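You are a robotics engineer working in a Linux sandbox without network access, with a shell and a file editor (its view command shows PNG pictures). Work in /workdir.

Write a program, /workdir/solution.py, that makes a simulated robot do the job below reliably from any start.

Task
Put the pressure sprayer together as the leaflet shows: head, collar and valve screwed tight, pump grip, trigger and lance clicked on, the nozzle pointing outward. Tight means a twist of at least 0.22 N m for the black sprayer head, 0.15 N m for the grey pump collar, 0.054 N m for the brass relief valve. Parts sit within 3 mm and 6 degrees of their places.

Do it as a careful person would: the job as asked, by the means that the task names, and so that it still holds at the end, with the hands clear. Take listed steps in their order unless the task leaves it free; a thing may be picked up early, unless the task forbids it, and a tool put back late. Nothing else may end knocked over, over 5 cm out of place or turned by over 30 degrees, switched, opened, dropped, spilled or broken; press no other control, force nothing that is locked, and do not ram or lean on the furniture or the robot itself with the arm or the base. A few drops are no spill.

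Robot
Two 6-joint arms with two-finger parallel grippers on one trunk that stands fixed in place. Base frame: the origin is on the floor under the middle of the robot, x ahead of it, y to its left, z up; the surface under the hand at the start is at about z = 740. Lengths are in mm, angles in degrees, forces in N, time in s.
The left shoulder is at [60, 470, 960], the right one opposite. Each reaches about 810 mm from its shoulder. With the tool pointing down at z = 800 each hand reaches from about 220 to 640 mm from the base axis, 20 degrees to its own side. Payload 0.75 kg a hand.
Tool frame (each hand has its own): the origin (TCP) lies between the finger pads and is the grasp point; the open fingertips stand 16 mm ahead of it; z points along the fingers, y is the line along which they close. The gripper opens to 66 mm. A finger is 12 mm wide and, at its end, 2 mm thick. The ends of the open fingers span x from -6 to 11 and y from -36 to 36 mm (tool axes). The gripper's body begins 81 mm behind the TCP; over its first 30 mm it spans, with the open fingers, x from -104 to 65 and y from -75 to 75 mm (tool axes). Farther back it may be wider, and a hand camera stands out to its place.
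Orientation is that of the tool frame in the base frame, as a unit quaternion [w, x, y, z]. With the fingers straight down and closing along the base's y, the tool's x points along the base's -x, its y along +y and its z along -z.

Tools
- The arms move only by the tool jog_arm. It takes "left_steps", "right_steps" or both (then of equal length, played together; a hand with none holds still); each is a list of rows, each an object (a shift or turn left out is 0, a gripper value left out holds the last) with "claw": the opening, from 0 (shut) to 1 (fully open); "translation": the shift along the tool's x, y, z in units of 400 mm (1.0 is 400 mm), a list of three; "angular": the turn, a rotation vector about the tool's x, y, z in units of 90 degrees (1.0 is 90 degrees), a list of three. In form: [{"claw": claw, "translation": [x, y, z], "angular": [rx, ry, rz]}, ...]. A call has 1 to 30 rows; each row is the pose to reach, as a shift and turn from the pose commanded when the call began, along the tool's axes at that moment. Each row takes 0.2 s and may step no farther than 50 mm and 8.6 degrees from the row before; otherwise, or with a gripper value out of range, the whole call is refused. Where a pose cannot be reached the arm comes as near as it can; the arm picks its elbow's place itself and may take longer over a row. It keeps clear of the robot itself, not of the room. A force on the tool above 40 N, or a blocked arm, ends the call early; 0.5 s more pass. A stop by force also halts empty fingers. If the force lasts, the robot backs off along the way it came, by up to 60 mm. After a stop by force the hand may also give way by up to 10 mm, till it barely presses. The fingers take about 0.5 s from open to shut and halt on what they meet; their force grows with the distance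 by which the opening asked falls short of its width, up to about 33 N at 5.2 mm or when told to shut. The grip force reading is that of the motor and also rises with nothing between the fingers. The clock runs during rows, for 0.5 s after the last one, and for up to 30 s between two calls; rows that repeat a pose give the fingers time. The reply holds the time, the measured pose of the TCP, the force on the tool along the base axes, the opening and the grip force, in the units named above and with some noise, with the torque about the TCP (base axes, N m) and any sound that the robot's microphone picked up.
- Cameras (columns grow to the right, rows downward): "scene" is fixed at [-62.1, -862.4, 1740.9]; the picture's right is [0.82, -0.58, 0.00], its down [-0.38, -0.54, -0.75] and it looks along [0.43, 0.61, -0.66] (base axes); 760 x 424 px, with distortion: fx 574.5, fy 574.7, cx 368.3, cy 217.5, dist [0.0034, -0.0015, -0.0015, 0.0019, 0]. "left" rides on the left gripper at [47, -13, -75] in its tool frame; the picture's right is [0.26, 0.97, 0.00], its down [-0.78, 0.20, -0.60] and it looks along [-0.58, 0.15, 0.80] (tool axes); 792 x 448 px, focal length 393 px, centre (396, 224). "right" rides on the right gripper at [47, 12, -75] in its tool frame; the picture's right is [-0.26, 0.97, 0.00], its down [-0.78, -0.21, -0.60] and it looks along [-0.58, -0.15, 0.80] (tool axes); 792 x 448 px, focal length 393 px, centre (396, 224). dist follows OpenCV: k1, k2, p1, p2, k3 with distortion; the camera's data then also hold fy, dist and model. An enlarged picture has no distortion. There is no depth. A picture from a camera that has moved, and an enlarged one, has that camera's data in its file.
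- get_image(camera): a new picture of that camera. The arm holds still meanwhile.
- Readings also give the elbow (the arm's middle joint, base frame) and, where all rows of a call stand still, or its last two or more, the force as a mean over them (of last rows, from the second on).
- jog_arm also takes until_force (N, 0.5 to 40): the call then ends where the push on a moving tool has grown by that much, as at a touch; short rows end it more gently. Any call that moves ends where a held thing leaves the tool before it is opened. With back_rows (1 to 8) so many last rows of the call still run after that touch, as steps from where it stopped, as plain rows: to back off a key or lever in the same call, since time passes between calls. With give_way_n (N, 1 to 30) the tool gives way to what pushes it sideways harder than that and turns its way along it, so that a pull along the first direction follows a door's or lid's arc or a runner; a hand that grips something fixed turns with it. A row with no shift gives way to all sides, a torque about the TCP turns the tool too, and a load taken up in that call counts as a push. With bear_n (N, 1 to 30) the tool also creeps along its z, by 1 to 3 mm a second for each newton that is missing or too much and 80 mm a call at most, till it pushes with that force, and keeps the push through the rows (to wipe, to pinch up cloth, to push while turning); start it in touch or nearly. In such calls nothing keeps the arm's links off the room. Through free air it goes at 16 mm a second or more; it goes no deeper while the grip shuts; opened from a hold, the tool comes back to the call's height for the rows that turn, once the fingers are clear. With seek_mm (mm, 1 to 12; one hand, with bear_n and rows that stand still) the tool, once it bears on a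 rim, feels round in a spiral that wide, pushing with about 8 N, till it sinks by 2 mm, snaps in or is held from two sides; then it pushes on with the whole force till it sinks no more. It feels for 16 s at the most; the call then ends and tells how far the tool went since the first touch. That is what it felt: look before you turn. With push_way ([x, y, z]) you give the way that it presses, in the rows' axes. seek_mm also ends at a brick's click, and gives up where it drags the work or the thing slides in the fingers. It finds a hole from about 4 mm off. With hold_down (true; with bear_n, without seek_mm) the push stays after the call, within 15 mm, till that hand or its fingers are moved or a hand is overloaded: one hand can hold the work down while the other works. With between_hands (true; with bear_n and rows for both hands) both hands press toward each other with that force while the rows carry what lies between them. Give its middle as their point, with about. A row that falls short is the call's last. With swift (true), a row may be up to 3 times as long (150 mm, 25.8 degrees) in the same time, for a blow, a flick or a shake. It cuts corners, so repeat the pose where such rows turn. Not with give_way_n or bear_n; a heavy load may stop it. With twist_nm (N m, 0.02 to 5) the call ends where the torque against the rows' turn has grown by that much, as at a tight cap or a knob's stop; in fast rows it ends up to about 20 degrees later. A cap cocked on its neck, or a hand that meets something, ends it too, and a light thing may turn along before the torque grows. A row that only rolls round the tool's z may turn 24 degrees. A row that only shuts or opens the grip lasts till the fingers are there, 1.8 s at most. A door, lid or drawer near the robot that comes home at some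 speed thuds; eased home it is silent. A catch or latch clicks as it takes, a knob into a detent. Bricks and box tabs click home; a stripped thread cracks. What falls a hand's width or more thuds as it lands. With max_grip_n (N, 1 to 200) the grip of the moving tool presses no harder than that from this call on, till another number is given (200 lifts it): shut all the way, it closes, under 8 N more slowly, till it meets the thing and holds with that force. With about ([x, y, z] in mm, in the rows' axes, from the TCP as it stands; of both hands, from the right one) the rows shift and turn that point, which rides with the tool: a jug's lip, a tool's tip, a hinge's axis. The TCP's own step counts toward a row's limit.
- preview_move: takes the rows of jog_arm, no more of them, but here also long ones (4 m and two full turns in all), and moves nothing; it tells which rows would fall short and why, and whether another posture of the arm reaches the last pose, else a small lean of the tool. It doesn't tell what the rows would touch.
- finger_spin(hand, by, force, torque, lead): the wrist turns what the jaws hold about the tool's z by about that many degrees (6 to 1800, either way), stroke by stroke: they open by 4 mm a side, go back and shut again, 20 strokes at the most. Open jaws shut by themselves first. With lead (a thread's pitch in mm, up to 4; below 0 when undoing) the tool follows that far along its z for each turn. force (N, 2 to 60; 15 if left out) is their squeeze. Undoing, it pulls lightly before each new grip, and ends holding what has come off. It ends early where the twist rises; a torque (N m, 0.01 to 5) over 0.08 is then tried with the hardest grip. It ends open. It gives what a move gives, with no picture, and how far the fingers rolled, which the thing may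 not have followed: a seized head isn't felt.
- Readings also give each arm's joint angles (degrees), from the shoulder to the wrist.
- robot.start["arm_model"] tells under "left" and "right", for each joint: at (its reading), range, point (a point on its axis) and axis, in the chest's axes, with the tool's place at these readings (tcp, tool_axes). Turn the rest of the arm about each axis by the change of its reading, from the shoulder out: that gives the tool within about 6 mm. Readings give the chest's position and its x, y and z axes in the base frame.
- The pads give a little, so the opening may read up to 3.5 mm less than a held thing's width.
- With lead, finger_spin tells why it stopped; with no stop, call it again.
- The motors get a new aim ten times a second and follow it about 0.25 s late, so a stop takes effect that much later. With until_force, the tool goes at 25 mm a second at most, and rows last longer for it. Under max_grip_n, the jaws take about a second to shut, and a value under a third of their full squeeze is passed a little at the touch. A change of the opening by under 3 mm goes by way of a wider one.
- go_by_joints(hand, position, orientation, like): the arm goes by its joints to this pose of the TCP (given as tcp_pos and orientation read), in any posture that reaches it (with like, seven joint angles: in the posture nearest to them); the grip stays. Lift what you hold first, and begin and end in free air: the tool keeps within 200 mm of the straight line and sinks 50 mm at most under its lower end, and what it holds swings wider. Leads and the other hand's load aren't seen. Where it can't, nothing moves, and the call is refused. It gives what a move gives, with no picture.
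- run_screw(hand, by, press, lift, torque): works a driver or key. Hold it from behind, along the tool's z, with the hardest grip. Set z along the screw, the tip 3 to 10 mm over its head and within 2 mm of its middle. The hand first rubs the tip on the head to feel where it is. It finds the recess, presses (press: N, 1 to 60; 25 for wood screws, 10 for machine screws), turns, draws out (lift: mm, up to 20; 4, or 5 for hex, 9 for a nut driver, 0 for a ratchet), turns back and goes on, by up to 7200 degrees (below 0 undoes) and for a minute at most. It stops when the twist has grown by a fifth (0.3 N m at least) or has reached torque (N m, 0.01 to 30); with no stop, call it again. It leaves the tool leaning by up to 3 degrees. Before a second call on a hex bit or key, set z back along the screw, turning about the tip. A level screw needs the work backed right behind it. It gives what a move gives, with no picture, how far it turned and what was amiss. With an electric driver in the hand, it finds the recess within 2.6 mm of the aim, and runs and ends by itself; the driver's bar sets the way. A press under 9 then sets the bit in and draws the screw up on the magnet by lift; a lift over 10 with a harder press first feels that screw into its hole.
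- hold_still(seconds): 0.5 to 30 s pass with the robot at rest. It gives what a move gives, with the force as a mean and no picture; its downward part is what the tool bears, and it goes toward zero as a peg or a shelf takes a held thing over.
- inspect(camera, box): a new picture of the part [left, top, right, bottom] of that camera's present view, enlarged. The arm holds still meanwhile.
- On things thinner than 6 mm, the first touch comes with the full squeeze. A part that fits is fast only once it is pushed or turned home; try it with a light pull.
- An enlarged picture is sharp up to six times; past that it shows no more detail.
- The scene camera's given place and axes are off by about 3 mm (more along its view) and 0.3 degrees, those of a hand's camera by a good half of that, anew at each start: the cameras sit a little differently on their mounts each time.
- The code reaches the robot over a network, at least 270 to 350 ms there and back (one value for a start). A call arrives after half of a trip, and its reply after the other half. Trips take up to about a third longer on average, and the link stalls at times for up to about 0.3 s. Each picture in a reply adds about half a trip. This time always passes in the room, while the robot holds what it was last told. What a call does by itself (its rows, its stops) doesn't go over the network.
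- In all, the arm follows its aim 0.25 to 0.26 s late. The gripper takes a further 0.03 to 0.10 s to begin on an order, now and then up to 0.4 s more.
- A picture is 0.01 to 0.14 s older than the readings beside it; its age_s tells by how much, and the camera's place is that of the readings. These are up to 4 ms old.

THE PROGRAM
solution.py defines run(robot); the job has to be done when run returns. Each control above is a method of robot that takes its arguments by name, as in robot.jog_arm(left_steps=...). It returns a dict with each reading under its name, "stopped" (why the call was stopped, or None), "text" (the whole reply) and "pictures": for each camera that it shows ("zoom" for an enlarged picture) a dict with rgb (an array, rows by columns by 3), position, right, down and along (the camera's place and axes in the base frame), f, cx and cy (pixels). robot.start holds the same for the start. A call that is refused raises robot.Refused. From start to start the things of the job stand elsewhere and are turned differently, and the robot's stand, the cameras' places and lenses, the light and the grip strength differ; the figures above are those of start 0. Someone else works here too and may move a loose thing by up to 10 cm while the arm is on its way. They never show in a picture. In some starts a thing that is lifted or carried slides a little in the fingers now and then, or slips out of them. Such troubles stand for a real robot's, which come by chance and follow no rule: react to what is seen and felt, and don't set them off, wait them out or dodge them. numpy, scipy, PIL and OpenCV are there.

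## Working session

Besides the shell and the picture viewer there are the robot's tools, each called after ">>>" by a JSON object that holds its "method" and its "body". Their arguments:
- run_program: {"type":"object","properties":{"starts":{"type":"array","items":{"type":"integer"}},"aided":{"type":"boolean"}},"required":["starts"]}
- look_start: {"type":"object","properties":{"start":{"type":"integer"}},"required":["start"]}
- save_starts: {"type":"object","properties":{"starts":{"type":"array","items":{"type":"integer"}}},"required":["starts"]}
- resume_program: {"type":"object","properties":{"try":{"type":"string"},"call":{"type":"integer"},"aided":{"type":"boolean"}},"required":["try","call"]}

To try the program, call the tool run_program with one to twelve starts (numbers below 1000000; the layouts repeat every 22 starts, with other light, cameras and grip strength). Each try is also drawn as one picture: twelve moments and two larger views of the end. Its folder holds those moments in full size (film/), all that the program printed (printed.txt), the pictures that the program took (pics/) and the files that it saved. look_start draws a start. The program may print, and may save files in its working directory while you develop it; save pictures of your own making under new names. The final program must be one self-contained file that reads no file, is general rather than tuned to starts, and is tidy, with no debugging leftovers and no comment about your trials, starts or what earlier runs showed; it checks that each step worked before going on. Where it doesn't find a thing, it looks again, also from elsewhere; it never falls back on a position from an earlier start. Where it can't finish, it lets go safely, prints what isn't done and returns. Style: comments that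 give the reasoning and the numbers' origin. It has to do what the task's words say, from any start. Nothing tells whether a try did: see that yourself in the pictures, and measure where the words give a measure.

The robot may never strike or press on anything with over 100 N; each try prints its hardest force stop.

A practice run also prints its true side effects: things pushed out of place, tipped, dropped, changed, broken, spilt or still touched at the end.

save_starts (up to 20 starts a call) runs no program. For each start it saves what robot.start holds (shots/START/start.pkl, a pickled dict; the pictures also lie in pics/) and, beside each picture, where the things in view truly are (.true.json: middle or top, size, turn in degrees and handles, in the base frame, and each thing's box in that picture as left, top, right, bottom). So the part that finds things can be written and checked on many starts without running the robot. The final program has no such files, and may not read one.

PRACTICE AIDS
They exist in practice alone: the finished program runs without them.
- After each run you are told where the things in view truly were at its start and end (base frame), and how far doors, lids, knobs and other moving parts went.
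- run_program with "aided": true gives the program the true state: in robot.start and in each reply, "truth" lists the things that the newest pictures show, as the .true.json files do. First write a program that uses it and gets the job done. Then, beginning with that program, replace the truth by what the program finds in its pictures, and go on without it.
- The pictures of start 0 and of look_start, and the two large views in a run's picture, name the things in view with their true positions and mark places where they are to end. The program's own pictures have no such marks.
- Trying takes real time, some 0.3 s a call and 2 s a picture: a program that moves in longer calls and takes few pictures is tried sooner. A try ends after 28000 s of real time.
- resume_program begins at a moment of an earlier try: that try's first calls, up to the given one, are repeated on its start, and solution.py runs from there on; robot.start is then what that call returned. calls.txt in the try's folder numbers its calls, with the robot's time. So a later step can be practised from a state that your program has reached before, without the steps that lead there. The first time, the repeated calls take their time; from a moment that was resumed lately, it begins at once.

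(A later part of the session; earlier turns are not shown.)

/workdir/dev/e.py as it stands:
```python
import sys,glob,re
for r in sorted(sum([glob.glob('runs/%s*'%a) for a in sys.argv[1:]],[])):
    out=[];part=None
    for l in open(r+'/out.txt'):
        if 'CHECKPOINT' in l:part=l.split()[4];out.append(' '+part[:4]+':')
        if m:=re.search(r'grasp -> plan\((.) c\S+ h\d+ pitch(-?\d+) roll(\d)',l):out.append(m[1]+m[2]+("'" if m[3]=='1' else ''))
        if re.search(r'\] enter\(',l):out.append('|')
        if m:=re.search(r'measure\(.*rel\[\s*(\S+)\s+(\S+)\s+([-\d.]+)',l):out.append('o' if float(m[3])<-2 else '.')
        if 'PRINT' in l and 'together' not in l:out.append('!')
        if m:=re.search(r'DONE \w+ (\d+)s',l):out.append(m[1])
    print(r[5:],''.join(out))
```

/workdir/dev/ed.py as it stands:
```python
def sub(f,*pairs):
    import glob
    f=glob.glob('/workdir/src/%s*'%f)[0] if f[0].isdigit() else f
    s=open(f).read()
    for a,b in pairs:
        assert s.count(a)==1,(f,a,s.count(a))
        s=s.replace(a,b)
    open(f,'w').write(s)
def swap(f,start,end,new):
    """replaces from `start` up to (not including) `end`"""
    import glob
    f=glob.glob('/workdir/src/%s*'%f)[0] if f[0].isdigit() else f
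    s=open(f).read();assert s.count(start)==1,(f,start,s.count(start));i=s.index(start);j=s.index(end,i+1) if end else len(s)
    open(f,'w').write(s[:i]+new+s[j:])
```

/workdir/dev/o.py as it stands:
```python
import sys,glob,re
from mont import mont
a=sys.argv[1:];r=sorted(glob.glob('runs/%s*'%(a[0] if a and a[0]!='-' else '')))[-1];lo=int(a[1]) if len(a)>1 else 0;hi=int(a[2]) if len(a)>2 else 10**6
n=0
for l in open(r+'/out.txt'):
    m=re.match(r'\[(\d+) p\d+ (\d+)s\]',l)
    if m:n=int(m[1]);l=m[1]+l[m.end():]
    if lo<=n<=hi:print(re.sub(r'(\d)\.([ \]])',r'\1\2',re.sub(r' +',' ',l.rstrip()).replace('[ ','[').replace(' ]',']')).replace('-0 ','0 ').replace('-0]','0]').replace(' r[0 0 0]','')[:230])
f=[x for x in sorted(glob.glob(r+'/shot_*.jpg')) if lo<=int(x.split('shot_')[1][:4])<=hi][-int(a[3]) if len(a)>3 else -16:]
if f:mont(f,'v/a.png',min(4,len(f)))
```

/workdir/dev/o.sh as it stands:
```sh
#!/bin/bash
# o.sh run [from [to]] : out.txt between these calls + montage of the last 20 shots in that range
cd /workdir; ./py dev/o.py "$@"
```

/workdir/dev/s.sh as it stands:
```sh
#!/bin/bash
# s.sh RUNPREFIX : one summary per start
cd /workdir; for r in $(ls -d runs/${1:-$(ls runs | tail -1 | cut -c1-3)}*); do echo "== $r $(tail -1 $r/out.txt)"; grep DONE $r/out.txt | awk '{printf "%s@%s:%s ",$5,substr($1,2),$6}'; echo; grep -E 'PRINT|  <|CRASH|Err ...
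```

>>> {"method": "run_program", "body": {"starts": [90,94,96,97,99,100,101,102,103,105,107,109], "aided": true}}

```text
start 90: the program ran to its end; ended at 2166 s after 1342 calls; force stops 0; side effects: none; picture: runs/039_start90/film.png
truly, at the start (base frame, mm): teal sprayer flask middle [469.0, -71.0, 824.0], turned -17.0 degrees; white strainer tube middle [461.0, 357.0, 797.0], turned 133.0 degrees; red neck seal middle [470.0, 170.0, 759.0], turned -90.0 degrees; brass pump barrel middle [675.0, 143.0, 808.0], turned -137.0 degrees; piston rod middle [470.0, -190.0, 820.0], turned -90.0 degrees; black sprayer head middle [637.0, -30.0, 780.0], turned 22.0 degrees; grey pump collar middle [544.0, -200.0, 758.0], turned 162.0 degrees; yellow pump grip middle [493.0, -331.0, 764.0], turned 78.0 degrees; brass relief valve middle [377.0, -14.0, 752.0], turned 40.0 degrees; red thumb trigger middle [516.0, -407.0, 760.0], turned 115.0 degrees; brass spray lance middle [580.0, -385.0, 789.0], turned -90.0 degrees; sprayer kit board middle [560.0, -60.0, 776.0], turned -90.0 degrees
truly, at the end (base frame, mm): teal sprayer flask middle [300.0, 87.0, 815.0], turned 102.0 degrees; white strainer tube middle [300.0, 87.0, 853.0], turned 179.0 degrees; red neck seal middle [299.0, 87.0, 895.0], turned 27.0 degrees; brass pump barrel middle [300.0, 87.0, 882.0], turned -89.0 degrees; piston rod middle [300.0, 87.0, 898.0], turned 108.0 degrees; black sprayer head middle [303.0, 105.0, 907.0], turned -101.0 degrees; grey pump collar middle [300.0, 87.0, 937.0], turned -131.0 degrees; yellow pump grip middle [300.0, 87.0, 970.0], turned 37.0 degrees; red thumb trigger middle [313.0, 156.0, 924.0], turned 10.0 degrees; brass spray lance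 middle [287.0, 22.0, 945.0], turned -102.0 degrees

start 94: the program ran to its end; ended at 1660 s after 981 calls; force stops 0; side effects: none; picture: runs/039_start94/film.png
truly, at the start (base frame, mm): teal sprayer flask middle [615.0, 98.0, 824.0], turned 95.0 degrees; white strainer tube middle [673.0, 235.0, 797.0], turned 100.0 degrees; red neck seal middle [470.0, 270.0, 759.0], turned -90.0 degrees; brass pump barrel middle [509.0, 136.0, 808.0], turned 177.0 degrees; piston rod middle [470.0, -90.0, 820.0], turned -90.0 degrees; black sprayer head middle [380.0, 155.0, 776.0], turned 95.0 degrees; grey pump collar middle [657.0, -125.0, 758.0], turned 60.0 degrees; yellow pump grip middle [652.0, -297.0, 764.0], turned 98.0 degrees; brass relief valve middle [510.0, -103.0, 761.0], turned 16.0 degrees; red thumb trigger middle [374.0, 27.0, 751.0], turned -85.0 degrees; brass spray lance middle [580.0, -285.0, 789.0], turned -90.0 degrees
truly, at the end (base frame, mm): teal sprayer flask middle [278.0, -93.0, 815.0], turned -4.0 degrees; black sprayer head middle [267.0, -107.0, 907.0], turned 50.0 degrees; grey pump collar middle [278.0, -93.0, 937.0], turned -124.0 degrees; yellow pump grip middle [278.0, -94.0, 970.0], turned 87.0 degrees; brass relief valve middle [252.0, -124.0, 925.0], turned 96.0 degrees; red thumb trigger middle [233.0, -147.0, 924.0], turned -93.0 degrees; brass spray lance middle [321.0, -43.0, 945.0], turned 49.0 degrees

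start 96: the program ran to its end; ended at 1655 s after 950 calls; force stops 0; side effects: none; picture: runs/039_start96/film.png
truly, at the start (base frame, mm): teal sprayer flask middle [488.0, -18.0, 824.0], turned -113.0 degrees; white strainer tube middle [635.0, 86.0, 797.0], turned 74.0 degrees; red neck seal middle [472.0, 224.0, 759.0], turned -91.0 degrees; brass pump barrel middle [702.0, 158.0, 808.0], turned -166.0 degrees; piston rod middle [466.0, -136.0, 820.0], turned -91.0 degrees; black sprayer head middle [696.0, 266.0, 780.0], turned 157.0 degrees; grey pump collar middle [561.0, -184.0, 758.0], turned 169.0 degrees; yellow pump grip middle [619.0, 1.0, 764.0], turned 103.0 degrees; brass relief valve middle [435.0, -338.0, 761.0], turned -5.0 degrees; red thumb trigger middle [554.0, -255.0, 760.0], turned -39.0 degrees; brass spray lance middle [572.0, -333.0, 789.0], turned -91.0 degrees; sprayer kit board middle [558.0, -8.0, 776.0], turned -91.0 degrees
truly, at the end (base frame, mm): teal sprayer flask middle [281.0, -20.0, 815.0], turned 126.0 degrees; white strainer tube middle [281.0, -20.0, 853.0], turned 28.0 degrees; red neck seal middle [281.0, -20.0, 895.0], turned -152.0 degrees; brass pump barrel middle [281.0, -20.0, 882.0], turned 82.0 degrees; piston rod middle [281.0, -20.0, 898.0], turned -104.0 degrees; black sprayer head middle [288.0, -4.0, 907.0], turned -114.0 degrees; grey pump collar middle [281.0, -20.0, 937.0], turned -77.0 degrees; yellow pump grip middle [281.0, -20.0, 970.0], turned 75.0 degrees; brass relief valve middle [297.0, 16.0, 925.0], turned 43.0 degrees; red thumb trigger middle [310.0, 44.0, 924.0], turned -1.0 degrees; brass spray lance middle [254.0, -81.0, 945.0], turned -113.0 degrees

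start 97: the program ran to its end; ended at 1598 s after 876 calls; force stops 0; side effects: none; picture: runs/039_start97/film.png
truly, at the start (base frame, mm): teal sprayer flask middle [379.0, -27.0, 822.0], turned 57.0 degrees; white strainer tube middle [531.0, -166.0, 797.0], turned -112.0 degrees; red neck seal middle [470.0, 170.0, 759.0], turned -90.0 degrees; brass pump barrel middle [539.0, 153.0, 808.0], turned 92.0 degrees; piston rod middle [470.0, -190.0, 820.0], turned -90.0 degrees; black sprayer head middle [541.0, 316.0, 780.0], turned 11.0 degrees; grey pump collar middle [499.0, -357.0, 758.0], turned -159.0 degrees; yellow pump grip middle [408.0, -371.0, 764.0], turned -175.0 degrees; brass relief valve middle [686.0, -164.0, 761.0], turned 146.0 degrees; red thumb trigger middle [693.0, -97.0, 760.0], turned 176.0 degrees; brass spray lance middle [580.0, -385.0, 789.0], turned -90.0 degrees; sprayer kit board middle [560.0, -60.0, 776.0], turned -90.0 degrees
truly, at the end (base frame, mm): teal sprayer flask middle [304.0, -69.0, 815.0], turned 79.0 degrees; white strainer tube middle [304.0, -69.0, 853.0], turned 150.0 degrees; red neck seal middle [305.0, -69.0, 895.0], turned -111.0 degrees; brass pump barrel middle [304.0, -69.0, 882.0], turned 15.0 degrees; piston rod middle [303.0, -69.0, 898.0], turned -78.0 degrees; black sprayer head middle [288.0, -77.0, 907.0], turned 27.0 degrees; grey pump collar middle [304.0, -69.0, 937.0], turned 53.0 degrees; yellow pump grip middle [303.0, -69.0, 970.0], turned 126.0 degrees; brass relief valve middle [268.0, -87.0, 925.0], turned 98.0 degrees; red thumb trigger middle [241.0, -101.0, 924.0], turned 158.0 degrees; brass spray lance middle [362.0, -39.0, 945.0], turned 28.0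 degrees

start 99: the program ran to its end; ended at 1685 s after 1019 calls; force stops 0; side effects: none; picture: runs/039_start99/film.png
truly, at the start (base frame, mm): teal sprayer flask middle [568.0, 69.0, 824.0], turned 13.0 degrees; white strainer tube middle [677.0, 288.0, 797.0], turned -68.0 degrees; red neck seal middle [470.0, 270.0, 759.0], turned -90.0 degrees; brass pump barrel middle [324.0, 172.0, 799.0], turned 17.0 degrees; piston rod middle [470.0, -90.0, 820.0], turned -90.0 degrees; black sprayer head middle [534.0, 456.0, 780.0], turned -26.0 degrees; grey pump collar middle [429.0, 37.0, 758.0], turned 139.0 degrees; yellow pump grip middle [516.0, -49.0, 764.0], turned 74.0 degrees; brass relief valve middle [637.0, -109.0, 761.0], turned 77.0 degrees; red thumb trigger middle [514.0, -230.0, 760.0], turned 58.0 degrees; brass spray lance middle [580.0, -285.0, 789.0], turned -90.0 degrees; sprayer kit board middle [560.0, 40.0, 776.0], turned -90.0 degrees
truly, at the end (base frame, mm): teal sprayer flask middle [289.0, -70.0, 815.0], turned -125.0 degrees; white strainer tube middle [289.0, -69.0, 853.0], turned 139.0 degrees; red neck seal middle [289.0, -69.0, 895.0], turned -126.0 degrees; brass pump barrel middle [289.0, -69.0, 882.0], turned 5.0 degrees; piston rod middle [289.0, -70.0, 898.0], turned -128.0 degrees; black sprayer head middle [271.0, -71.0, 907.0], turned 4.0 degrees; grey pump collar middle [289.0, -70.0, 937.0], turned -139.0 degrees; yellow pump grip middle [289.0, -70.0, 970.0], turned 99.0 degrees; brass relief valve middle [249.0, -73.0, 925.0], turned 81.0 degrees; red thumb trigger middle [219.0, -75.0, 924.0], turned 33.0 degrees; brass spray lance middle [355.0, -65.0, 945.0], turned 4.0 degrees

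start 100: the program ran to its end; ended at 1669 s after 985 calls; force stops 0; side effects: none; picture: runs/039_start100/film.png
truly, at the start (base frame, mm): teal sprayer flask middle [386.0, 118.0, 822.0], turned -64.0 degrees; white strainer tube middle [634.0, -107.0, 797.0], turned -65.0 degrees; red neck seal middle [473.0, 271.0, 759.0], turned -90.0 degrees; brass pump barrel middle [654.0, 307.0, 808.0], turned -130.0 degrees; piston rod middle [474.0, -89.0, 820.0], turned -90.0 degrees; black sprayer head middle [708.0, 178.0, 780.0], turned 117.0 degrees; grey pump collar middle [476.0, -344.0, 758.0], turned -127.0 degrees; yellow pump grip middle [560.0, -121.0, 764.0], turned 77.0 degrees; brass relief valve middle [670.0, -254.0, 761.0], turned -122.0 degrees; red thumb trigger middle [474.0, -172.0, 760.0], turned -111.0 degrees; brass spray lance middle [585.0, -284.0, 789.0], turned -90.0 degrees; sprayer kit board middle [564.0, 41.0, 776.0], turned -90.0 degrees
truly, at the end (base frame, mm): teal sprayer flask middle [288.0, -63.0, 815.0], turned -150.0 degrees; red neck seal middle [288.0, -62.0, 895.0], turned -169.0 degrees; brass pump barrel middle [288.0, -63.0, 882.0], turned 71.0 degrees; piston rod middle [288.0, -63.0, 898.0], turned 169.0 degrees; black sprayer head middle [299.0, -78.0, 907.0], turned 126.0 degrees; grey pump collar middle [288.0, -63.0, 937.0], turned 19.0 degrees; yellow pump grip middle [288.0, -63.0, 970.0], turned 82.0 degrees; brass relief valve middle [311.0, -96.0, 925.0], turned 34.0 degrees; red thumb trigger middle [329.0, -120.0, 924.0], turned -16.0 degrees; brass spray lance middle [250.0, -9.0, 945.0], turned 125.0 degrees

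start 101: the program ran to its end; ended at 1665 s after 1005 calls; force stops 0; side effects: none; picture: runs/039_start101/film.png
truly, at the start (base frame, mm): teal sprayer flask middle [642.0, 74.0, 824.0], turned -2.0 degrees; white strainer tube middle [360.0, 247.0, 788.0], turned 8.0 degrees; red neck seal middle [470.0, 270.0, 759.0], turned -90.0 degrees; brass pump barrel middle [405.0, 123.0, 808.0], turned -124.0 degrees; piston rod middle [470.0, -90.0, 820.0], turned -90.0 degrees; black sprayer head middle [630.0, 217.0, 780.0], turned -55.0 degrees; grey pump collar middle [519.0, 129.0, 758.0], turned 36.0 degrees; yellow pump grip middle [644.0, -297.0, 764.0], turned 136.0 degrees; brass relief valve middle [436.0, -233.0, 761.0], turned -6.0 degrees; red thumb trigger middle [430.0, 35.0, 760.0], turned 168.0 degrees; brass spray lance middle [580.0, -285.0, 789.0], turned -90.0 degrees; sprayer kit board middle [560.0, 40.0, 776.0], turned -90.0 degrees
truly, at the end (base frame, mm): teal sprayer flask middle [276.0, -42.0, 815.0], turned 81.0 degrees; white strainer tube middle [276.0, -42.0, 853.0], turned 151.0 degrees; red neck seal middle [276.0, -42.0, 895.0], turned -57.0 degrees; brass pump barrel middle [277.0, -42.0, 882.0], turned 177.0 degrees; piston rod middle [277.0, -42.0, 898.0], turned -137.0 degrees; black sprayer head middle [286.0, -27.0, 907.0], turned -122.0 degrees; grey pump collar middle [276.0, -42.0, 937.0], turned 82.0 degrees; yellow pump grip middle [277.0, -42.0, 970.0], turned 164.0 degrees; brass relief valve middle [298.0, -8.0, 925.0], turned 37.0 degrees; red thumb trigger middle [314.0, 17.0, 924.0], turned 121.0 degrees; brass spray lance middle [241.0, -98.0, 945.0], turned -123.0 degrees

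start 102: the program ran to its end; ended at 1610 s after 886 calls; force stops 0; side effects: none; picture: runs/039_start102/film.png
truly, at the start (base frame, mm): teal sprayer flask middle [515.0, -8.0, 824.0], turned -90.0 degrees; white strainer tube middle [592.0, 178.0, 797.0], turned 37.0 degrees; red neck seal middle [471.0, 222.0, 759.0], turned -90.0 degrees; brass pump barrel middle [708.0, 162.0, 808.0], turned 112.0 degrees; piston rod middle [469.0, -138.0, 820.0], turned -90.0 degrees; black sprayer head middle [632.0, 11.0, 780.0], turned 69.0 degrees; grey pump collar middle [461.0, -366.0, 758.0], turned 53.0 degrees; yellow pump grip middle [580.0, -179.0, 764.0], turned -88.0 degrees; brass relief valve middle [403.0, 22.0, 761.0], turned -17.0 degrees; red thumb trigger middle [671.0, -190.0, 760.0], turned 141.0 degrees; brass spray lance middle [578.0, -334.0, 789.0], turned -90.0 degrees
truly, at the end (base frame, mm): teal sprayer flask middle [283.0, -83.0, 815.0], turned 80.0 degrees; white strainer tube middle [283.0, -83.0, 853.0], turned -96.0 degrees; red neck seal middle [282.0, -83.0, 895.0], turned 109.0 degrees; brass pump barrel middle [283.0, -83.0, 882.0], turned 89.0 degrees; piston rod middle [283.0, -83.0, 898.0], turned -126.0 degrees; black sprayer head middle [273.0, -97.0, 907.0], turned 54.0 degrees; grey pump collar middle [283.0, -83.0, 937.0], turned -40.0 degrees; yellow pump grip middle [283.0, -83.0, 970.0], turned -105.0 degrees; brass relief valve middle [260.0, -115.0, 925.0], turned -54.0 degrees; red thumb trigger middle [242.0, -139.0, 924.0], turned 164.0 degrees; brass spray lance middle [322.0, -29.0, 945.0], turned 54.0 degrees

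start 103: the program ran to its end; ended at 1495 s after 852 calls; force stops 0; side effects: none; picture: runs/039_start103/film.png
truly, at the start (base frame, mm): teal sprayer flask middle [588.0, 149.0, 824.0], turned -86.0 degrees; white strainer tube middle [484.0, 454.0, 797.0], turned -36.0 degrees; red neck seal middle [460.0, 283.0, 759.0], turned -89.0 degrees; brass pump barrel middle [376.0, 114.0, 799.0], turned 43.0 degrees; piston rod middle [466.0, -77.0, 820.0], turned -89.0 degrees; black sprayer head middle [608.0, 302.0, 780.0], turned 114.0 degrees; grey pump collar middle [408.0, -15.0, 758.0], turned 56.0 degrees; yellow pump grip middle [401.0, -90.0, 764.0], turned 173.0 degrees; brass relief valve middle [457.0, -116.0, 761.0], turned -52.0 degrees; red thumb trigger middle [425.0, -225.0, 760.0], turned 89.0 degrees; brass spray lance middle [579.0, -270.0, 789.0], turned -89.0 degrees; sprayer kit board middle [554.0, 54.0, 776.0], turned -89.0 degrees
truly, at the end (base frame, mm): teal sprayer flask middle [280.0, -52.0, 815.0], turned 42.0 degrees; white strainer tube middle [280.0, -52.0, 853.0], turned -49.0 degrees; red neck seal middle [280.0, -53.0, 895.0], turned 120.0 degrees; black sprayer head middle [263.0, -59.0, 907.0], turned 23.0 degrees; grey pump collar middle [280.0, -52.0, 937.0], turned 157.0 degrees; yellow pump grip middle [279.0, -52.0, 970.0], turned 136.0 degrees; brass relief valve middle [243.0, -68.0, 925.0], turned -74.0 degrees; red thumb trigger middle [216.0, -80.0, 924.0], turned 112.0 degrees; brass spray lance middle [341.0, -26.0, 945.0], turned 24.0 degrees

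start 105: the program ran to its end; ended at 1913 s after 1058 calls; force stops 0; side effects: none; picture: runs/039_start105/film.png
truly, at the start (base frame, mm): teal sprayer flask middle [421.0, 78.0, 821.0], turned -88.0 degrees; white strainer tube middle [692.0, 52.0, 797.0], turned -122.0 degrees; red neck seal middle [520.0, 320.0, 759.0], turned -90.0 degrees; brass pump barrel middle [480.0, 168.0, 808.0], turned 105.0 degrees; piston rod middle [520.0, -40.0, 820.0], turned -90.0 degrees; black sprayer head middle [699.0, 334.0, 780.0], turned -143.0 degrees; grey pump collar middle [459.0, -281.0, 758.0], turned -166.0 degrees; yellow pump grip middle [427.0, -85.0, 759.0], turned 91.0 degrees; brass relief valve middle [432.0, -22.0, 752.0], turned -100.0 degrees; red thumb trigger middle [472.0, -141.0, 760.0], turned -6.0 degrees; brass spray lance middle [630.0, -235.0, 789.0], turned -90.0 degrees; sprayer kit board middle [610.0, 90.0, 776.0], turned -90.0 degrees
truly, at the end (base frame, mm): teal sprayer flask middle [317.0, 61.0, 815.0], turned 179.0 degrees; white strainer tube middle [317.0, 61.0, 853.0], turned -93.0 degrees; red neck seal middle [317.0, 61.0, 895.0], turned -161.0 degrees; brass pump barrel middle [316.0, 61.0, 882.0], turned 9.0 degrees; piston rod middle [317.0, 61.0, 898.0], turned -29.0 degrees; black sprayer head middle [316.0, 79.0, 907.0], turned -89.0 degrees; grey pump collar middle [317.0, 61.0, 937.0], turned 63.0 degrees; yellow pump grip middle [317.0, 61.0, 969.0], turned 75.0 degrees; brass spray lance middle [318.0, -5.0, 945.0], turned -89.0 degrees

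start 107: the program ran to its end; ended at 1870 s after 1106 calls; force stops 0; side effects: none; picture: runs/039_start107/film.png
truly, at the start (base frame, mm): teal sprayer flask middle [368.0, -190.0, 820.0], turned -41.0 degrees; white strainer tube middle [408.0, 93.0, 797.0], turned -144.0 degrees; red neck seal middle [474.0, 184.0, 759.0], turned -90.0 degrees; brass pump barrel middle [665.0, 41.0, 808.0], turned -53.0 degrees; piston rod middle [473.0, -176.0, 820.0], turned -90.0 degrees; black sprayer head middle [614.0, 234.0, 780.0], turned -119.0 degrees; grey pump collar middle [393.0, -79.0, 755.0], turned 170.0 degrees; yellow pump grip middle [647.0, -240.0, 764.0], turned 153.0 degrees; brass relief valve middle [601.0, -135.0, 761.0], turned -177.0 degrees; red thumb trigger middle [439.0, -384.0, 760.0], turned 90.0 degrees; brass spray lance middle [583.0, -371.0, 789.0], turned -90.0 degrees; sprayer kit board middle [563.0, -46.0, 776.0], turned -90.0 degrees
truly, at the end (base frame, mm): teal sprayer flask middle [291.0, 19.0, 815.0], turned -161.0 degrees; red neck seal middle [292.0, 19.0, 895.0], turned -110.0 degrees; brass pump barrel middle [291.0, 19.0, 882.0], turned -141.0 degrees; piston rod middle [291.0, 20.0, 898.0], turned -98.0 degrees; black sprayer head middle [281.0, 34.0, 907.0], turned -57.0 degrees; grey pump collar middle [291.0, 19.0, 937.0], turned -141.0 degrees; yellow pump grip middle [291.0, 20.0, 969.0], turned -116.0 degrees; brass relief valve middle [269.0, 53.0, 925.0], turned 97.0 degrees; red thumb trigger middle [252.0, 78.0, 924.0], turned -40.0 degrees; brass spray lance middle [327.0, -36.0, 945.0], turned -57.0 degrees

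start 109: the program ran to its end; ended at 1541 s after 1035 calls; force stops 0; side effects: none; picture: runs/039_start109/film.png
truly, at the start (base frame, mm): teal sprayer flask middle [633.0, 311.0, 824.0], turned 101.0 degrees; white strainer tube middle [471.0, 352.0, 797.0], turned -31.0 degrees; red neck seal middle [520.0, 270.0, 759.0], turned -90.0 degrees; brass pump barrel middle [493.0, 446.0, 808.0], turned -48.0 degrees; piston rod middle [520.0, -90.0, 820.0], turned -90.0 degrees; black sprayer head middle [703.0, 95.0, 780.0], turned -122.0 degrees; grey pump collar middle [440.0, -151.0, 755.0], turned -176.0 degrees; yellow pump grip middle [467.0, -40.0, 764.0], turned -24.0 degrees; brass relief valve middle [481.0, 93.0, 761.0], turned 67.0 degrees; red thumb trigger middle [714.0, -306.0, 760.0], turned -32.0 degrees; brass spray lance middle [630.0, -285.0, 789.0], turned -90.0 degrees; sprayer kit board middle [610.0, 40.0, 776.0], turned -90.0 degrees
truly, at the end (base frame, mm): teal sprayer flask middle [327.0, 77.0, 815.0], turned -2.0 degrees; white strainer tube middle [328.0, 77.0, 853.0], turned 102.0 degrees; red neck seal middle [328.0, 77.0, 895.0], turned -154.0 degrees; brass pump barrel middle [327.0, 78.0, 882.0], turned 156.0 degrees; piston rod middle [573.0, 44.0, 820.0], turned -129.0 degrees; black sprayer head middle [309.0, 75.0, 907.0], turned 8.0 degrees; grey pump collar middle [440.0, -151.0, 755.0], turned -176.0 degrees; yellow pump grip middle [467.0, -40.0, 764.0], turned -24.0 degrees; brass relief valve middle [481.0, 93.0, 761.0], turned 67.0 degrees; red thumb trigger middle [714.0, -306.0, 760.0], turned -32.0 degrees; brass spray lance middle [630.0, -285.0, 789.0], turned -90.0 degrees
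```

```bash
cd /workdir; ./py dev/e.py 039; dev/s.sh 039 12
```

```text
039_start100  flas:l60'73 stra:r60'|.o66 seal:l90...84 head:l50'|....|........oo300 barr:l60|.o74 rod:r60|.o62 coll:r80|.o|...o207 grip:r70|...o85 valv:r70'|.o394 trig:r80|.o66 lanc:r90|.o!156
039_start101  flas:l5065 stra:l70|oo51 seal:l90...121 head:l70|.o|.o258 barr:l60|.o59 rod:r60|...o95 coll:l70|.o|.........o267 grip:r80|.o60 valv:r90|.o404 trig:l80|.o103 lanc:r80|.o86
039_start102  flas:r60'76 stra:l70|.o66 seal:l90...115 head:l45|.o|.o229 barr:l45|.o78 rod:r60|.o72 coll:r80|.o|.o216 grip:r80|.o79 valv:r60|.o!390 trig:r60|.o91 lanc:r90|.o95
039_start103  flas:l6067 stra:l70'|.o80 seal:l90...99 head:l80|.o|.o240 barr:l60|.o67 rod:r60|.o85 coll:l70|.o|.o214 grip:r70|.o62 valv:r70|.o312 trig:r80|.o84 lanc:r90|.o83
039_start105  flas:l60'67 stra:l30'|.o69 seal:l90...95 head:l70|.....o|.o325 barr:l60'|.o84 rod:l60|.o62 coll:r60|.o|...o195 grip:r45|.o85 valv:r70|.o481 trig:r80|.o!r75148 lanc:r75|..oo197
039_start107  flas:r60'69 stra:l90|.o.o97 seal:l90...83 head:l80|............!|.........o.o|...o421 barr:l40'|.o61 rod:r60|.o64 coll:r70|.o|.......o233 grip:r70|.o69 valv:r70|.o468 trig:r80|.o50 lanc:r80|.o148
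039_start109  flas:l60'75 stra:l90|.o63 seal:l80...84 head:l35'|.........o|.o353 barr:l60'|.o67 rod:r50|...o.o.o.o.o!|...ooo.o.o.o!!|.o.o.o.o.o.o!!|...ooo.o.o.o!!
039_start90  flas:r6069 stra:l90|.o68 seal:l90...80 head:r40'|...o|..o..o317 barr:l45'|.o68 rod:r50|.o.o.o.ooo.o!|...o.o.o.o.o!l60|.o440 coll:r60|.o.o|.....o250 grip:r60|...o112 valv:r70|.o393 trig:r80|...o113 lanc:r80|...o157
039_start94  flas:l6076 stra:l70|.o.o83 seal:l90...96 head:l70!l50'|.o|.o301 barr:l60|.o60 rod:r60|.o71 coll:r60|.o|.....o199 grip:r70|.o65 valv:r70|.o385 trig:l30|.o134 lanc:r90|.o95
039_start96  flas:r60'75 stra:l50'|.o66 seal:l90...104 head:l70|.......o|...o306 barr:l50|.o84 rod:r60|.o64 coll:r70|.o|.o196 grip:l45|.o64 valv:r90|.o429 trig:r80|.o75 lanc:r80|.o89
039_start97  flas:r60'77 stra:r70'|.o64 seal:l70'...105 head:l80|...o|.o258 barr:l60|.o60 rod:r60|.o67 coll:r80|.o|.o192 grip:r80|.o63 valv:r50|.o375 trig:r40|.o!r75143 lanc:r90|.o92
039_start99  flas:l6070 stra:l70|.o55 seal:l90...80 head:l80|....o....o|.o299 barr:l60|.o59 rod:r60|.o100 coll:l70|.....o|............!|.o|.o378 grip:r70|.o57 valv:r60|.o326 trig:r80|.o72 lanc:r90|.o88
== runs/039_start100 [985 p2225 1669s] END cpu 221
flask@80:73s strainer@118:66s seal@169:84s head@372:300s barrel@422:74s rod@460:62s collar@580:207s grip@644:85s valve@868:394s trigger@905:66s lance@981:156s 
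968 PRINT lance: the lance is not home
981 PRINT The sprayer is put together.
== runs/039_start101 [1005 p2110 1665s] END cpu 182
flask@73:65s strainer@109:51s seal@179:121s head@344:258s barrel@384:59s rod@450:95s collar@621:267s grip@661:60s valve@902:404s trigger@960:103s lance@1001:86s 
1001 PRINT The sprayer is put together.
== runs/039_start102 [886 p1989 1610s] END cpu 181
flask@79:76s strainer@120:66s seal@193:115s head@323:229s barrel@364:78s rod@408:72s collar@522:216s grip@573:79s valve@781:390s trigger@838:91s lance@882:95s 
662 PRINT valve: the valve is no longer seen on its thread
882 PRINT The sprayer is put together.
== runs/039_start103 [852 p1819 1494s] END cpu 169
flask@75:67s strainer@129:80s seal@182:99s head@327:240s barrel@370:67s rod@426:85s collar@541:214s grip@582:62s valve@754:312s trigger@805:84s lance@848:83s 
848 PRINT The sprayer is put together.
== runs/039_start105 [1058 p2445 1913s] END cpu 315
flask@76:67s strainer@113:69s seal@172:95s head@382:325s barrel@432:84s rod@473:62s collar@576:195s grip@618:85s valve@878:481s trigger@953:148s lance@1054:197s 
924 PRINT trigger: the trigger is not home
1054 PRINT The sprayer is put together.
== runs/039_start107 [1106 p2491 1870s] END cpu 354
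flask@76:69s strainer@139:97s seal@194:83s head@518:421s barrel@562:61s rod@603:64s collar@738:233s grip@783:69s valve@1004:468s trigger@1036:50s lance@1101:148s 
295 PRINT head: the head keeps landing on the seal
1101 PRINT The sprayer is put together.
== runs/039_start109 [1035 p1751 1541s] END cpu 104
flask@81:75s strainer@122:63s seal@171:84s head@396:353s barrel@442:67s 
554 PRINT rod: the rod keeps landing on the barrel
705 PRINT rod: the rod keeps landing on the barrel
714 PRINT rod: there is no place to put the rod down
839 PRINT rod: the rod keeps landing on the barrel
848 PRINT rod: there is no place to put the rod down
1019 PRINT rod: the rod keeps landing on the barrel
1019 PRINT Stopped, because the rod would not go on in 6 attempts. Not done: rod, collar, grip, valve, trigger, lance.
== runs/039_start90 [1342 p2634 2166s] END cpu 225
flask@77:69s strainer@120:68s seal@170:80s head@368:317s barrel@409:68s rod@725:440s collar@879:250s grip@953:112s valve@1186:393s trigger@1262:113s lance@1338:157s 
557 PRINT rod: the rod keeps landing on the barrel
670 PRINT rod: the rod keeps landing on the barrel
1338 PRINT The sprayer is put together.
== runs/039_start94 [981 p2107 1660s] END cpu 215
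flask@82:76s strainer@140:83s seal@193:96s head@366:301s barrel@406:60s rod@453:71s collar@583:199s grip@629:65s valve@877:385s trigger@936:134s lance@977:95s 
205 < jog_arm stopped in row 9 (left hand): the held thing left the tool; the commanded pose is now the measured one stopped in row 9 (left hand): the held thing left the
205 PRINT head: the left arm was stopped in row 9 (left hand): the held thing left the tool; the commanded pose is now the measured one
977 PRINT The sprayer is put together.
== runs/039_start96 [950 p2040 1655s] END cpu 179
flask@80:75s strainer@120:66s seal@180:104s head@374:306s barrel@428:84s rod@468:64s collar@577:196s grip@615:64s valve@859:429s trigger@902:75s lance@946:89s 
946 PRINT The sprayer is put together.
== runs/039_start97 [876 p2010 1598s] END cpu 231
flask@81:77s strainer@124:64s seal@174:105s head@331:258s barrel@370:60s rod@412:67s collar@512:192s grip@557:63s valve@769:375s trigger@834:143s lance@872:92s 
802 < jog_arm heard: pop
806 PRINT trigger: the trigger is not home
872 PRINT The sprayer is put together.
== runs/039_start99 [1019 p2109 1685s] END cpu 182
flask@77:70s strainer@114:55s seal@165:80s head@352:299s barrel@390:59s rod@457:100s collar@708:378s grip@746:57s valve@930:326s trigger@972:72s lance@1015:88s 
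615 PRINT collar: the collar keeps landing on the head
1015 PRINT The sprayer is put together.
```

```bash
cd /workdir; dev/o.sh 039_start109 442 560 16
```

```text
442 .search(barrel) -> True barrel q0.81 d[-0.2 0.1 -4.5] r[-0.4 -0.2 0] rl
442 .fit() -> [barrel,head] barrel q0.79 d[-0.1 -0.2 -0.1] head q0.70 d[0.8 -0.1 -0.1] r[0 0 -0.2] rl
442 look_at(barrel [R,L]) -> True off[-0.8 0.7 0] tilt0.5 yaw-165 true [327.0, 77.0, 882.0] y156 t0
442 DONE barrel 67s 46 calls cpu4
442 CHECKPOINT rod call 442
442 plans plan(r c1.1 h133 pitch50 roll0 yaw-15) plan(r c1.1 h133 pitch50 roll0 yaw45) cpu0
442 grasp(rod)
444 .fit() -> [rod] rod q0.78 d[0.4 0.7 0.2] r[-0.1 0.3 0] r
446 .settle(R) -> 1.23
447 .fit() -> [rod] rod q0.77 d[0.4 0.5 0.1] r[-0.2 0.1 0] r
452 .settle(R) -> 1.06
454 grasp -> plan(r c1.1 h133 pitch50 roll0 yaw-15) w6.2 q[33 36 77 34 42 -63]
455 hold_over(R)
456 .fit() -> [rod] rod q0.71 d[1.1 0.2 0] r[-0.9 0.5 0] r
459 .watch(L 220 20 [rod]) -> az-68 el24 d223
460 ..fit() -> [head] head q0.72 d[0 -0.1 -0.4] r[0 0 -0.1] l
460 .locate([L,R]) -> [334.6 78.2 739.6] y8 true [327.0, 77.0, 815.0] y-2 t0 true [309.0, 74.0, 907.0] y8 t0
462 .fit() -> [rod] rod q0.54 d[-0.1 -2.5 1.5] r[1.2 -2 0] rl
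462 enter(R 201 barrel)
464 ..fit() -> [rod,barrel] rod q0.56 d[0.4 -0.5 -1.1] r[-0.8 0.1 0] barrel q0.76 d[-0.1 0.2 0.2] l
464 .measure(R 201 barrel) -> rel[3 -4.1 4.7] tilt0.8
470 .settle(R tries=25) -> 0.54 miss[-0.5 0.1 0.1] 0.9deg
477 ..fit() -> [rod,barrel] rod q0.57 d[-0.5 -1.2 -0.8] r[-0.8 -0.1 0] barrel q0.71 d[-0.1 0.3 -0.1] l
477 .measure(R 201 barrel) -> rel[1 1.7 -1.8] tilt1.2
480 .watch(L 220 20 [rod]) -> az-9 el23 d311
481 ..fit() -> [rod,barrel] rod q0.71 d[0.7 0.4 -0.8] r[0.5 -1.1 0] barrel q0.75 d[-1.3 -0.9 -0.1] l
481 .measure(R 201 barrel) -> rel[1.2 -0.7 -1.6] tilt1.0
489 .settle(R tries=25) -> 0.78 miss[-0.4 -0.4 0.5] 0.8deg
495 ..fit() -> [rod,barrel] rod q0.75 d[0.3 -0.4 -0.7] r[-0.6 -0.2 0] barrel q0.71 d[-0.4 0.4 0.2] l
495 .measure(R 201 barrel) -> rel[0.2 1.5 -3.4] tilt0.8
498 ..fit() -> [rod,barrel] rod q0.73 d[1.1 0.1 0.1] r[0.1 -0.7 0] barrel q0.76 d[-0.3 0 0.1] l
498 .measure(R 201 barrel) -> rel[0.7 -1.4 -0.8] tilt0.7
504 .settle(R tries=25) -> 1.67 miss[0.1 -0.1 1.7] 0.3deg
510 ..fit() -> [rod,barrel] rod q0.72 d[0.2 0 -0.8] r[0.2 0 0] barrel q0.70 d[-0.3 0.1 0.2] l
510 .measure(R 201 barrel) -> rel[1.8 2.5 -4.3] tilt0.2
513 .watch(L 220 20 [rod]) -> az-67 el24 d222
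514 ..fit() -> [rod,barrel] rod q0.72 d[-1.3 -1.4 0.8] r[-2.3 1.3 0] barrel q0.76 d[2.2 0.8 -0.3] l
514 .measure(R 201 barrel) -> rel[-6.9 -7.1 2.5] tilt3.3
517 .settle(R tries=25) -> 0.95 miss[0.2 0.4 0.8] 0.4deg
523 ..fit() -> [rod,barrel] rod q0.63 d[-0.4 -0.7 -0.3] r[-0.1 -0.1 0] barrel q0.68 d[0.1 0 0] l
523 .measure(R 201 barrel) -> rel[0.6 1.1 -3.7] tilt0.4
526 ..fit() -> [rod,barrel] rod q0.62 d[0.5 -0.4 0] r[0 -0.2 0] barrel q0.75 d[-0.1 0 0] l
526 .measure(R 201 barrel) -> rel[2 -2.6 -0.3] tilt0.6
529 .settle(R tries=25) -> 1.21 miss[0.2 -0.1 -1.2] 0.3deg
536 ..fit() -> [rod,barrel] rod q0.64 d[0.3 -0.4 -0.2] r[0 -0.1 0] barrel q0.71 d[0.1 0.1 0] l
536 .measure(R 201 barrel) -> rel[1 3 -3.8] tilt0.7
539 .watch(L 220 20 [rod]) -> az-9 el23 d312
540 ..fit() -> [rod,barrel] rod q0.71 d[1.4 3.3 0.5] r[2.3 -1.5 0] barrel q0.75 d[-1.3 -0.9 -0.1] l
540 .measure(R 201 barrel) -> rel[4.8 4.5 2] tilt2.0
547 .settle(R tries=25) -> 0.47 miss[-0.1 -0.4 -0.3] 1.1deg
554 ..fit() -> [rod,barrel] rod q0.75 d[0.2 -0.9 -0.7] r[-0.5 0.1 0] barrel q0.66 d[-0.2 -0.1 0.2] l
554 .measure(R 201 barrel) -> rel[1.4 -2.3 -4.4] tilt0.2
554 !! enter(R 201 barrel) Trouble the rod keeps landing on the barrel
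554 PRINT rod: the rod keeps landing on the barrel
554 recover(rod regrasp=False)
```

View /workdir/v/a.png

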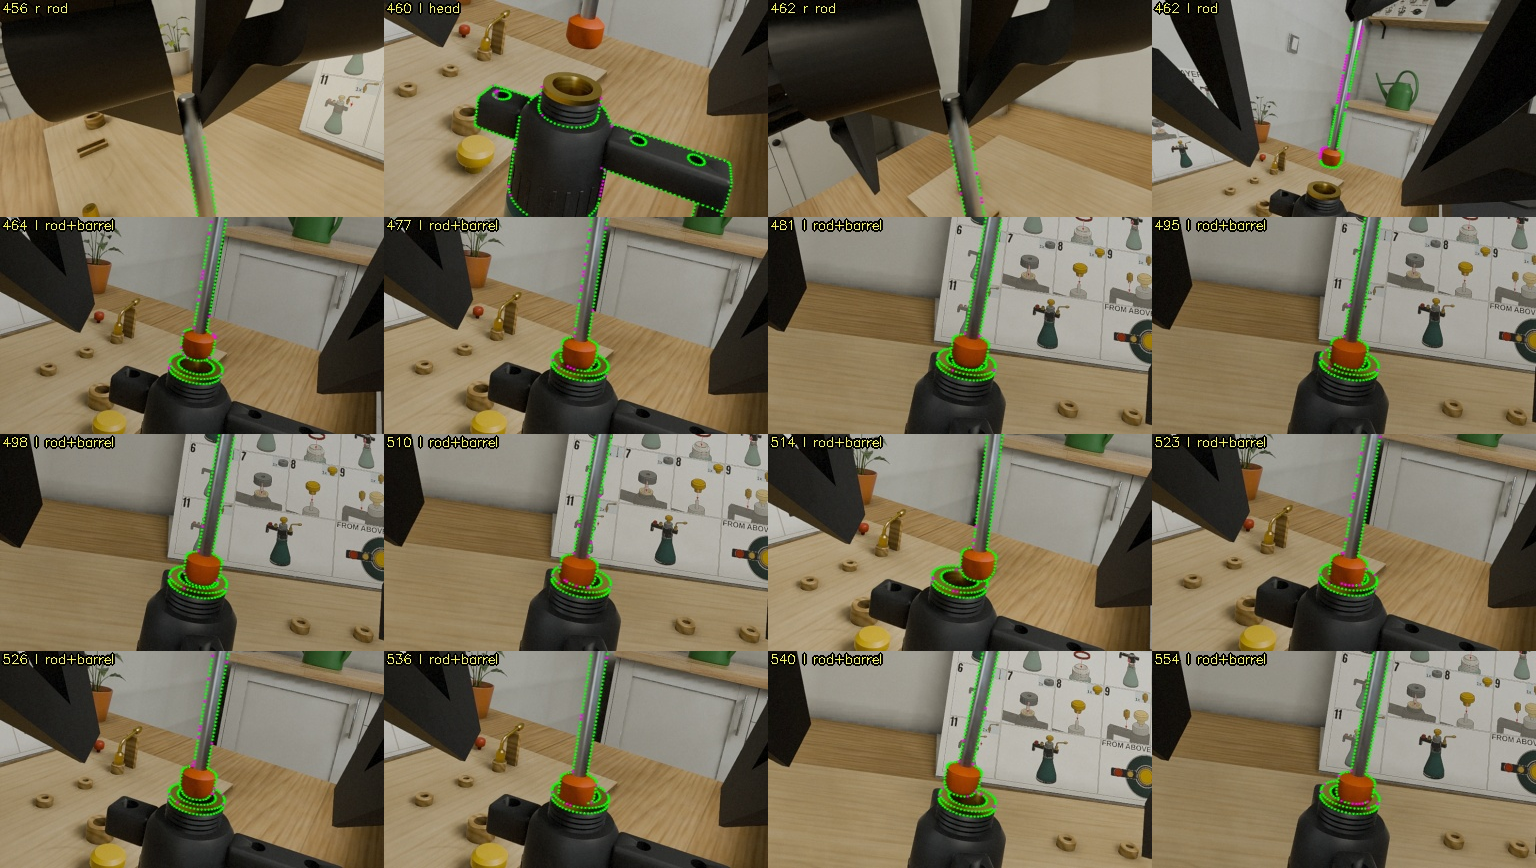

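```bash
cd /workdir; ./py dev/forces.py 039_start109 463 512; cat dev/forces.py | head -30; grep -n "def truths" -A12 dev/replay.py
```

```text
463 r n5 lead -0.4 0.5 0.5 0.5 -0.6 -0.4 F 0 2 3 p 334.7 72.2 1081.4 w6.2 
465 r n2 lead -0.2 0.4 0.4 -0.1 -0.3 -0.1 F -0 4 4 p 334.2 74.6 1078.2 w6.2 
466 r n2 lead -0.2 0.4 0.2 -0.0 -0.2 -0.1 F -2 -1 1 p 334.3 74.5 1077.8 w6.2 
467 r n3 lead -0.2 -0.8 0.2 0.2 -0.4 -0.3 F 3 8 2 p 334.2 74.1 1077.1 w6.2 
468 r n2 lead -0.2 -0.9 0.2 -0.0 -0.5 0.1 F 2 6 -0 p 333.2 74.6 1077.3 w6.2 
469 r n2 lead -0.1 -0.9 0.3 -0.0 -0.8 0.1 F -0 0 -3 p 333.1 74.1 1077.3 w6.2 
470 r n2 lead -0.2 -1.0 0.3 0.0 -0.7 0.3 F -0 0 -2 p 333.7 74.9 1078.3 w6.2 
471 r n3 lead -0.1 0.5 -0.2 -0.1 0.1 0.1 F 2 4 4 p 334.4 75.7 1076.9 w6.2 
472 r n2 lead -0.2 0.7 -0.2 -0.3 0.1 -0.0 F -1 0 2 p 333.8 76.2 1076.2 w6.2 
473 r n2 lead -0.2 0.7 0.1 -0.2 -0.2 -0.0 F -5 -10 -2 p 334.1 76.5 1075.2 w6.2 
474 r n2 lead -0.2 1.0 0.0 -0.1 0.0 -0.0 F -4 -6 1 p 334.3 76.6 1075.2 w6.2 
475 r n2 lead -0.1 0.8 0.7 -0.1 -0.3 -0.0 F -6 -10 0 p 335.0 77.7 1075.2 w6.2 
476 r n2 lead -0.2 1.0 0.6 -0.1 -0.1 -0.1 F 0 3 8 p 335.1 78.1 1075.2 w6.2 
478 r n2 lead 0.0 -0.0 0.0 -0.0 0.0 0.2 F 2 2 2 p 335.3 78.3 1075.1 w6.2 
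479 r n3 lead 0.2 -1.0 0.3 -0.0 -0.3 0.4 F 6 13 3 p 330.8 74.8 1075.9 w6.2 
480 l n19 lead 0.1 1.0 -0.7 0.4 -0.1 0.0 F 1 6 -2 p 137.1 117.6 1045.3 w65.5 
482 r n2 lead 0.1 -1.1 0.2 0.3 -0.5 0.6 F 6 9 2 p 329.5 74.0 1075.9 w6.2 
483 r n2 lead 0.2 -1.0 0.2 -0.0 -0.3 0.3 F 6 12 4 p 329.6 74.7 1080.7 w6.2 
484 r n2 lead 0.2 -0.8 -0.3 -0.1 -0.4 0.3 F 3 5 -0 p 328.5 72.4 1078.6 w6.2 
485 r n2 lead 0.1 -0.8 -0.1 0.0 -0.8 0.3 F -0 -2 -4 p 329.2 73.2 1079.6 w6.2 
486 r n2 lead 0.1 -0.9 0.3 0.1 -0.8 0.3 F 3 5 0 p 329.9 74.2 1082.5 w6.2 
487 r n3 lead 0.1 0.3 0.2 0.4 -0.5 0.0 F -2 -6 -2 p 330.0 74.4 1079.5 w6.2 
488 r n2 lead 0.1 0.3 0.2 0.4 -0.4 0.0 F -2 -5 -0 p 330.0 74.4 1079.4 w6.2 
489 r n2 lead 0.1 0.3 0.2 0.5 -0.3 -0.1 F -2 -4 -0 p 329.8 74.5 1079.3 w6.2 
490 r n2 lead 0.1 0.4 0.1 -0.3 -0.4 0.2 F -1 -4 0 p 327.7 75.2 1077.0 w6.2 
491 r n2 lead 0.1 0.5 -0.0 0.0 -0.2 0.1 F -4 -6 -2 p 328.6 75.8 1075.3 w6.2 
492 r n2 lead 0.1 0.7 -0.0 0.1 -0.1 0.0 F -2 -4 1 p 328.6 76.0 1075.2 w6.2 
493 r n2 lead 0.1 0.9 0.1 0.1 -0.1 0.0 F -3 -6 2 p 328.7 76.2 1075.2 w6.2 
494 r n2 lead 0.1 1.0 0.1 0.1 0.1 0.1 F -2 -6 4 p 329.3 76.8 1075.2 w6.2 
496 r n1 lead 0.0 -0.0 0.1 0.1 -0.2 0.0 F -0 0 -0 p 329.6 76.4 1075.3 w6.2 
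497 r n3 lead -0.3 -1.0 -0.5 0.3 -0.3 -0.4 F -1 -1 -6 p 330.1 74.1 1077.8 w6.2 
499 r n2 lead -0.3 -1.2 -0.2 0.1 -0.6 0.1 F 0 1 -4 p 330.1 74.9 1080.4 w6.2 
500 r n2 lead -0.3 -1.1 -0.1 0.1 0.1 0.0 F 5 9 2 p 330.7 75.9 1082.5 w6.2 
501 r n2 lead -0.3 -0.8 -0.2 0.3 -0.1 -0.1 F 0 1 -3 p 329.6 73.6 1083.4 w6.2 
502 r n3 lead -0.2 0.6 -0.1 0.1 -0.1 -0.4 F 1 1 2 p 330.3 74.4 1084.5 w6.2 
503 r n2 lead -0.2 0.5 -0.2 0.4 -0.1 -0.3 F -2 -4 -0 p 330.9 73.3 1080.1 w6.2 
504 r n2 lead -0.2 0.4 -0.2 0.2 -0.2 -0.2 F -2 -1 -1 p 330.2 74.7 1078.8 w6.2 
505 r n2 lead -0.2 0.4 -0.0 -0.1 -0.4 -0.3 F -4 -7 -3 p 329.8 75.2 1077.6 w6.2 
506 r n2 lead -0.2 0.7 -0.3 0.0 0.3 -0.2 F 1 3 4 p 330.4 76.3 1077.8 w6.2 
507 r n2 lead -0.2 0.4 0.2 0.1 -0.3 -0.2 F -6 -11 -3 p 330.9 76.5 1074.9 w6.2 
508 r n2 lead -0.2 0.6 0.2 0.2 0.1 -0.2 F -3 -5 2 p 331.7 77.3 1075.1 w6.2 
509 r n2 lead -0.1 0.8 0.3 0.1 -0.1 -0.2 F -3 -6 2 p 331.9 77.0 1075.1 w6.2 
511 r n1 lead 0.0 -0.0 -0.0 -0.0 0.0 0.0 F 1 0 1 p 332.0 77.0 1075.0 w6.2 
512 r n3 lead 0.2 -0.9 -0.9 -0.0 -0.2 -0.0 F 2 2 -4 p 329.5 73.3 1078.0 w6.2 
"""forces.py RUN... : per part the highest force readings; forces.py RUN FROM TO: lead and force per call"""
from replay import *
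import re
def leads(run):
    L=load(run);st=L[0][2];st=dict(st);st['pictures']={c:dict(p,rgb=np.zeros((448,792,3),np.uint8)) for c,p in st['pictures'].items()}
    rig=Rig(Fake(st));out=[]
    for i,(n,k,r) in enumerate(L[1:],1):
        if 'left_tcp_pos' not in r:continue
        rig.link.readings=r
        for s,a in rig.arms.items():
            if n=='go_by_joints' and k['hand']==s:a.aim=pose(Rotation.from_quat(np.roll(k['orientation'],-1)).as_matrix(),k['position'])
            elif n=='jog_arm' and s+'_steps' in k:
                w=k[s+'_steps'][-1];a.aim=a.aim@twist_pose(np.r_[np.array(w['angular'])*np.pi/2,np.array(w['translation'])*400])
                if r['stopped']:a.aim=a.read_pose()
            else:continue
            q=a.solve(a.aim)
            if q is None or a.joints is None:continue
            out.append((i,s,np.degrees(q-a.joints+SAG),np.array(a.reading('force')),np.degrees(a.joints),a.read_pose()[:3,3],a.width,len(k.get(s+'_steps',[])),r['text']))
    return out
if __name__=='__main__':
  if len(sys.argv)==4 and sys.argv[2].isdigit():
    for i,s,l,f,q,p,w,n,t in leads('runs/'+sys.argv[1]):
        if int(sys.argv[2])<=i<=int(sys.argv[3]):print(i,s[0],'n%d'%n,'lead',' '.join('%.1f'%v for v in l),'F',' '.join('%.0f'%v for v in f),'p',' '.join('%.1f'%v for v in p),'w%.1f'%w,t.partition('heard:')[2][:20].strip())
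  else:
    for run in sys.argv[1:]:
        O=leads(run);F=np.array([norm(o[3]) for o in O]);Ld=np.array([o[2] for o in O]);early=np.array([o[0]<60 for o in O])
        print(run[-7:],'F pct',np.percentile(F,[50,90,97]).round(0),'early max %.0f'%F[early].max(),'lead 10/90',np.percentile(Ld,10,axis=0).round(1)[:5],np.percentile(Ld,90,axis=0).round(1)[:5],'>22:',[o[0] for o in O if norm(o[3])>22][:14])
63:def truths(L,upto=10**9):
64-    T={}
65-    for n,k,r in L[:upto+1]:
66-        for t in r.get('truth') or []:T[t['name']]=t
67-    return lambda n:next((t for k,t in T.items() if n in k),None)
68-def surveyed(run):
69-    L,rig=open_run(run);V=list(views_of(run,L,rig,1,26).values());T=truths(L,52)
70-    e,pts=pickle.load(open(run+'/cal2.pkl','rb'))
71-    for c in e:rig.errors_of(c)[:]=e[c]
72-    for v in V:v.place(rig)
73-    W=World();tints=[Tints(v) for v in V];W.find_board(tints);pts=pts[W.on_table(pts)];level(rig,V,pts,W.ground(pts));W.fit_board(V)
74-    return L,rig,V,T,W,tints
75-def crop(view,c,rad,size,img=None):
```

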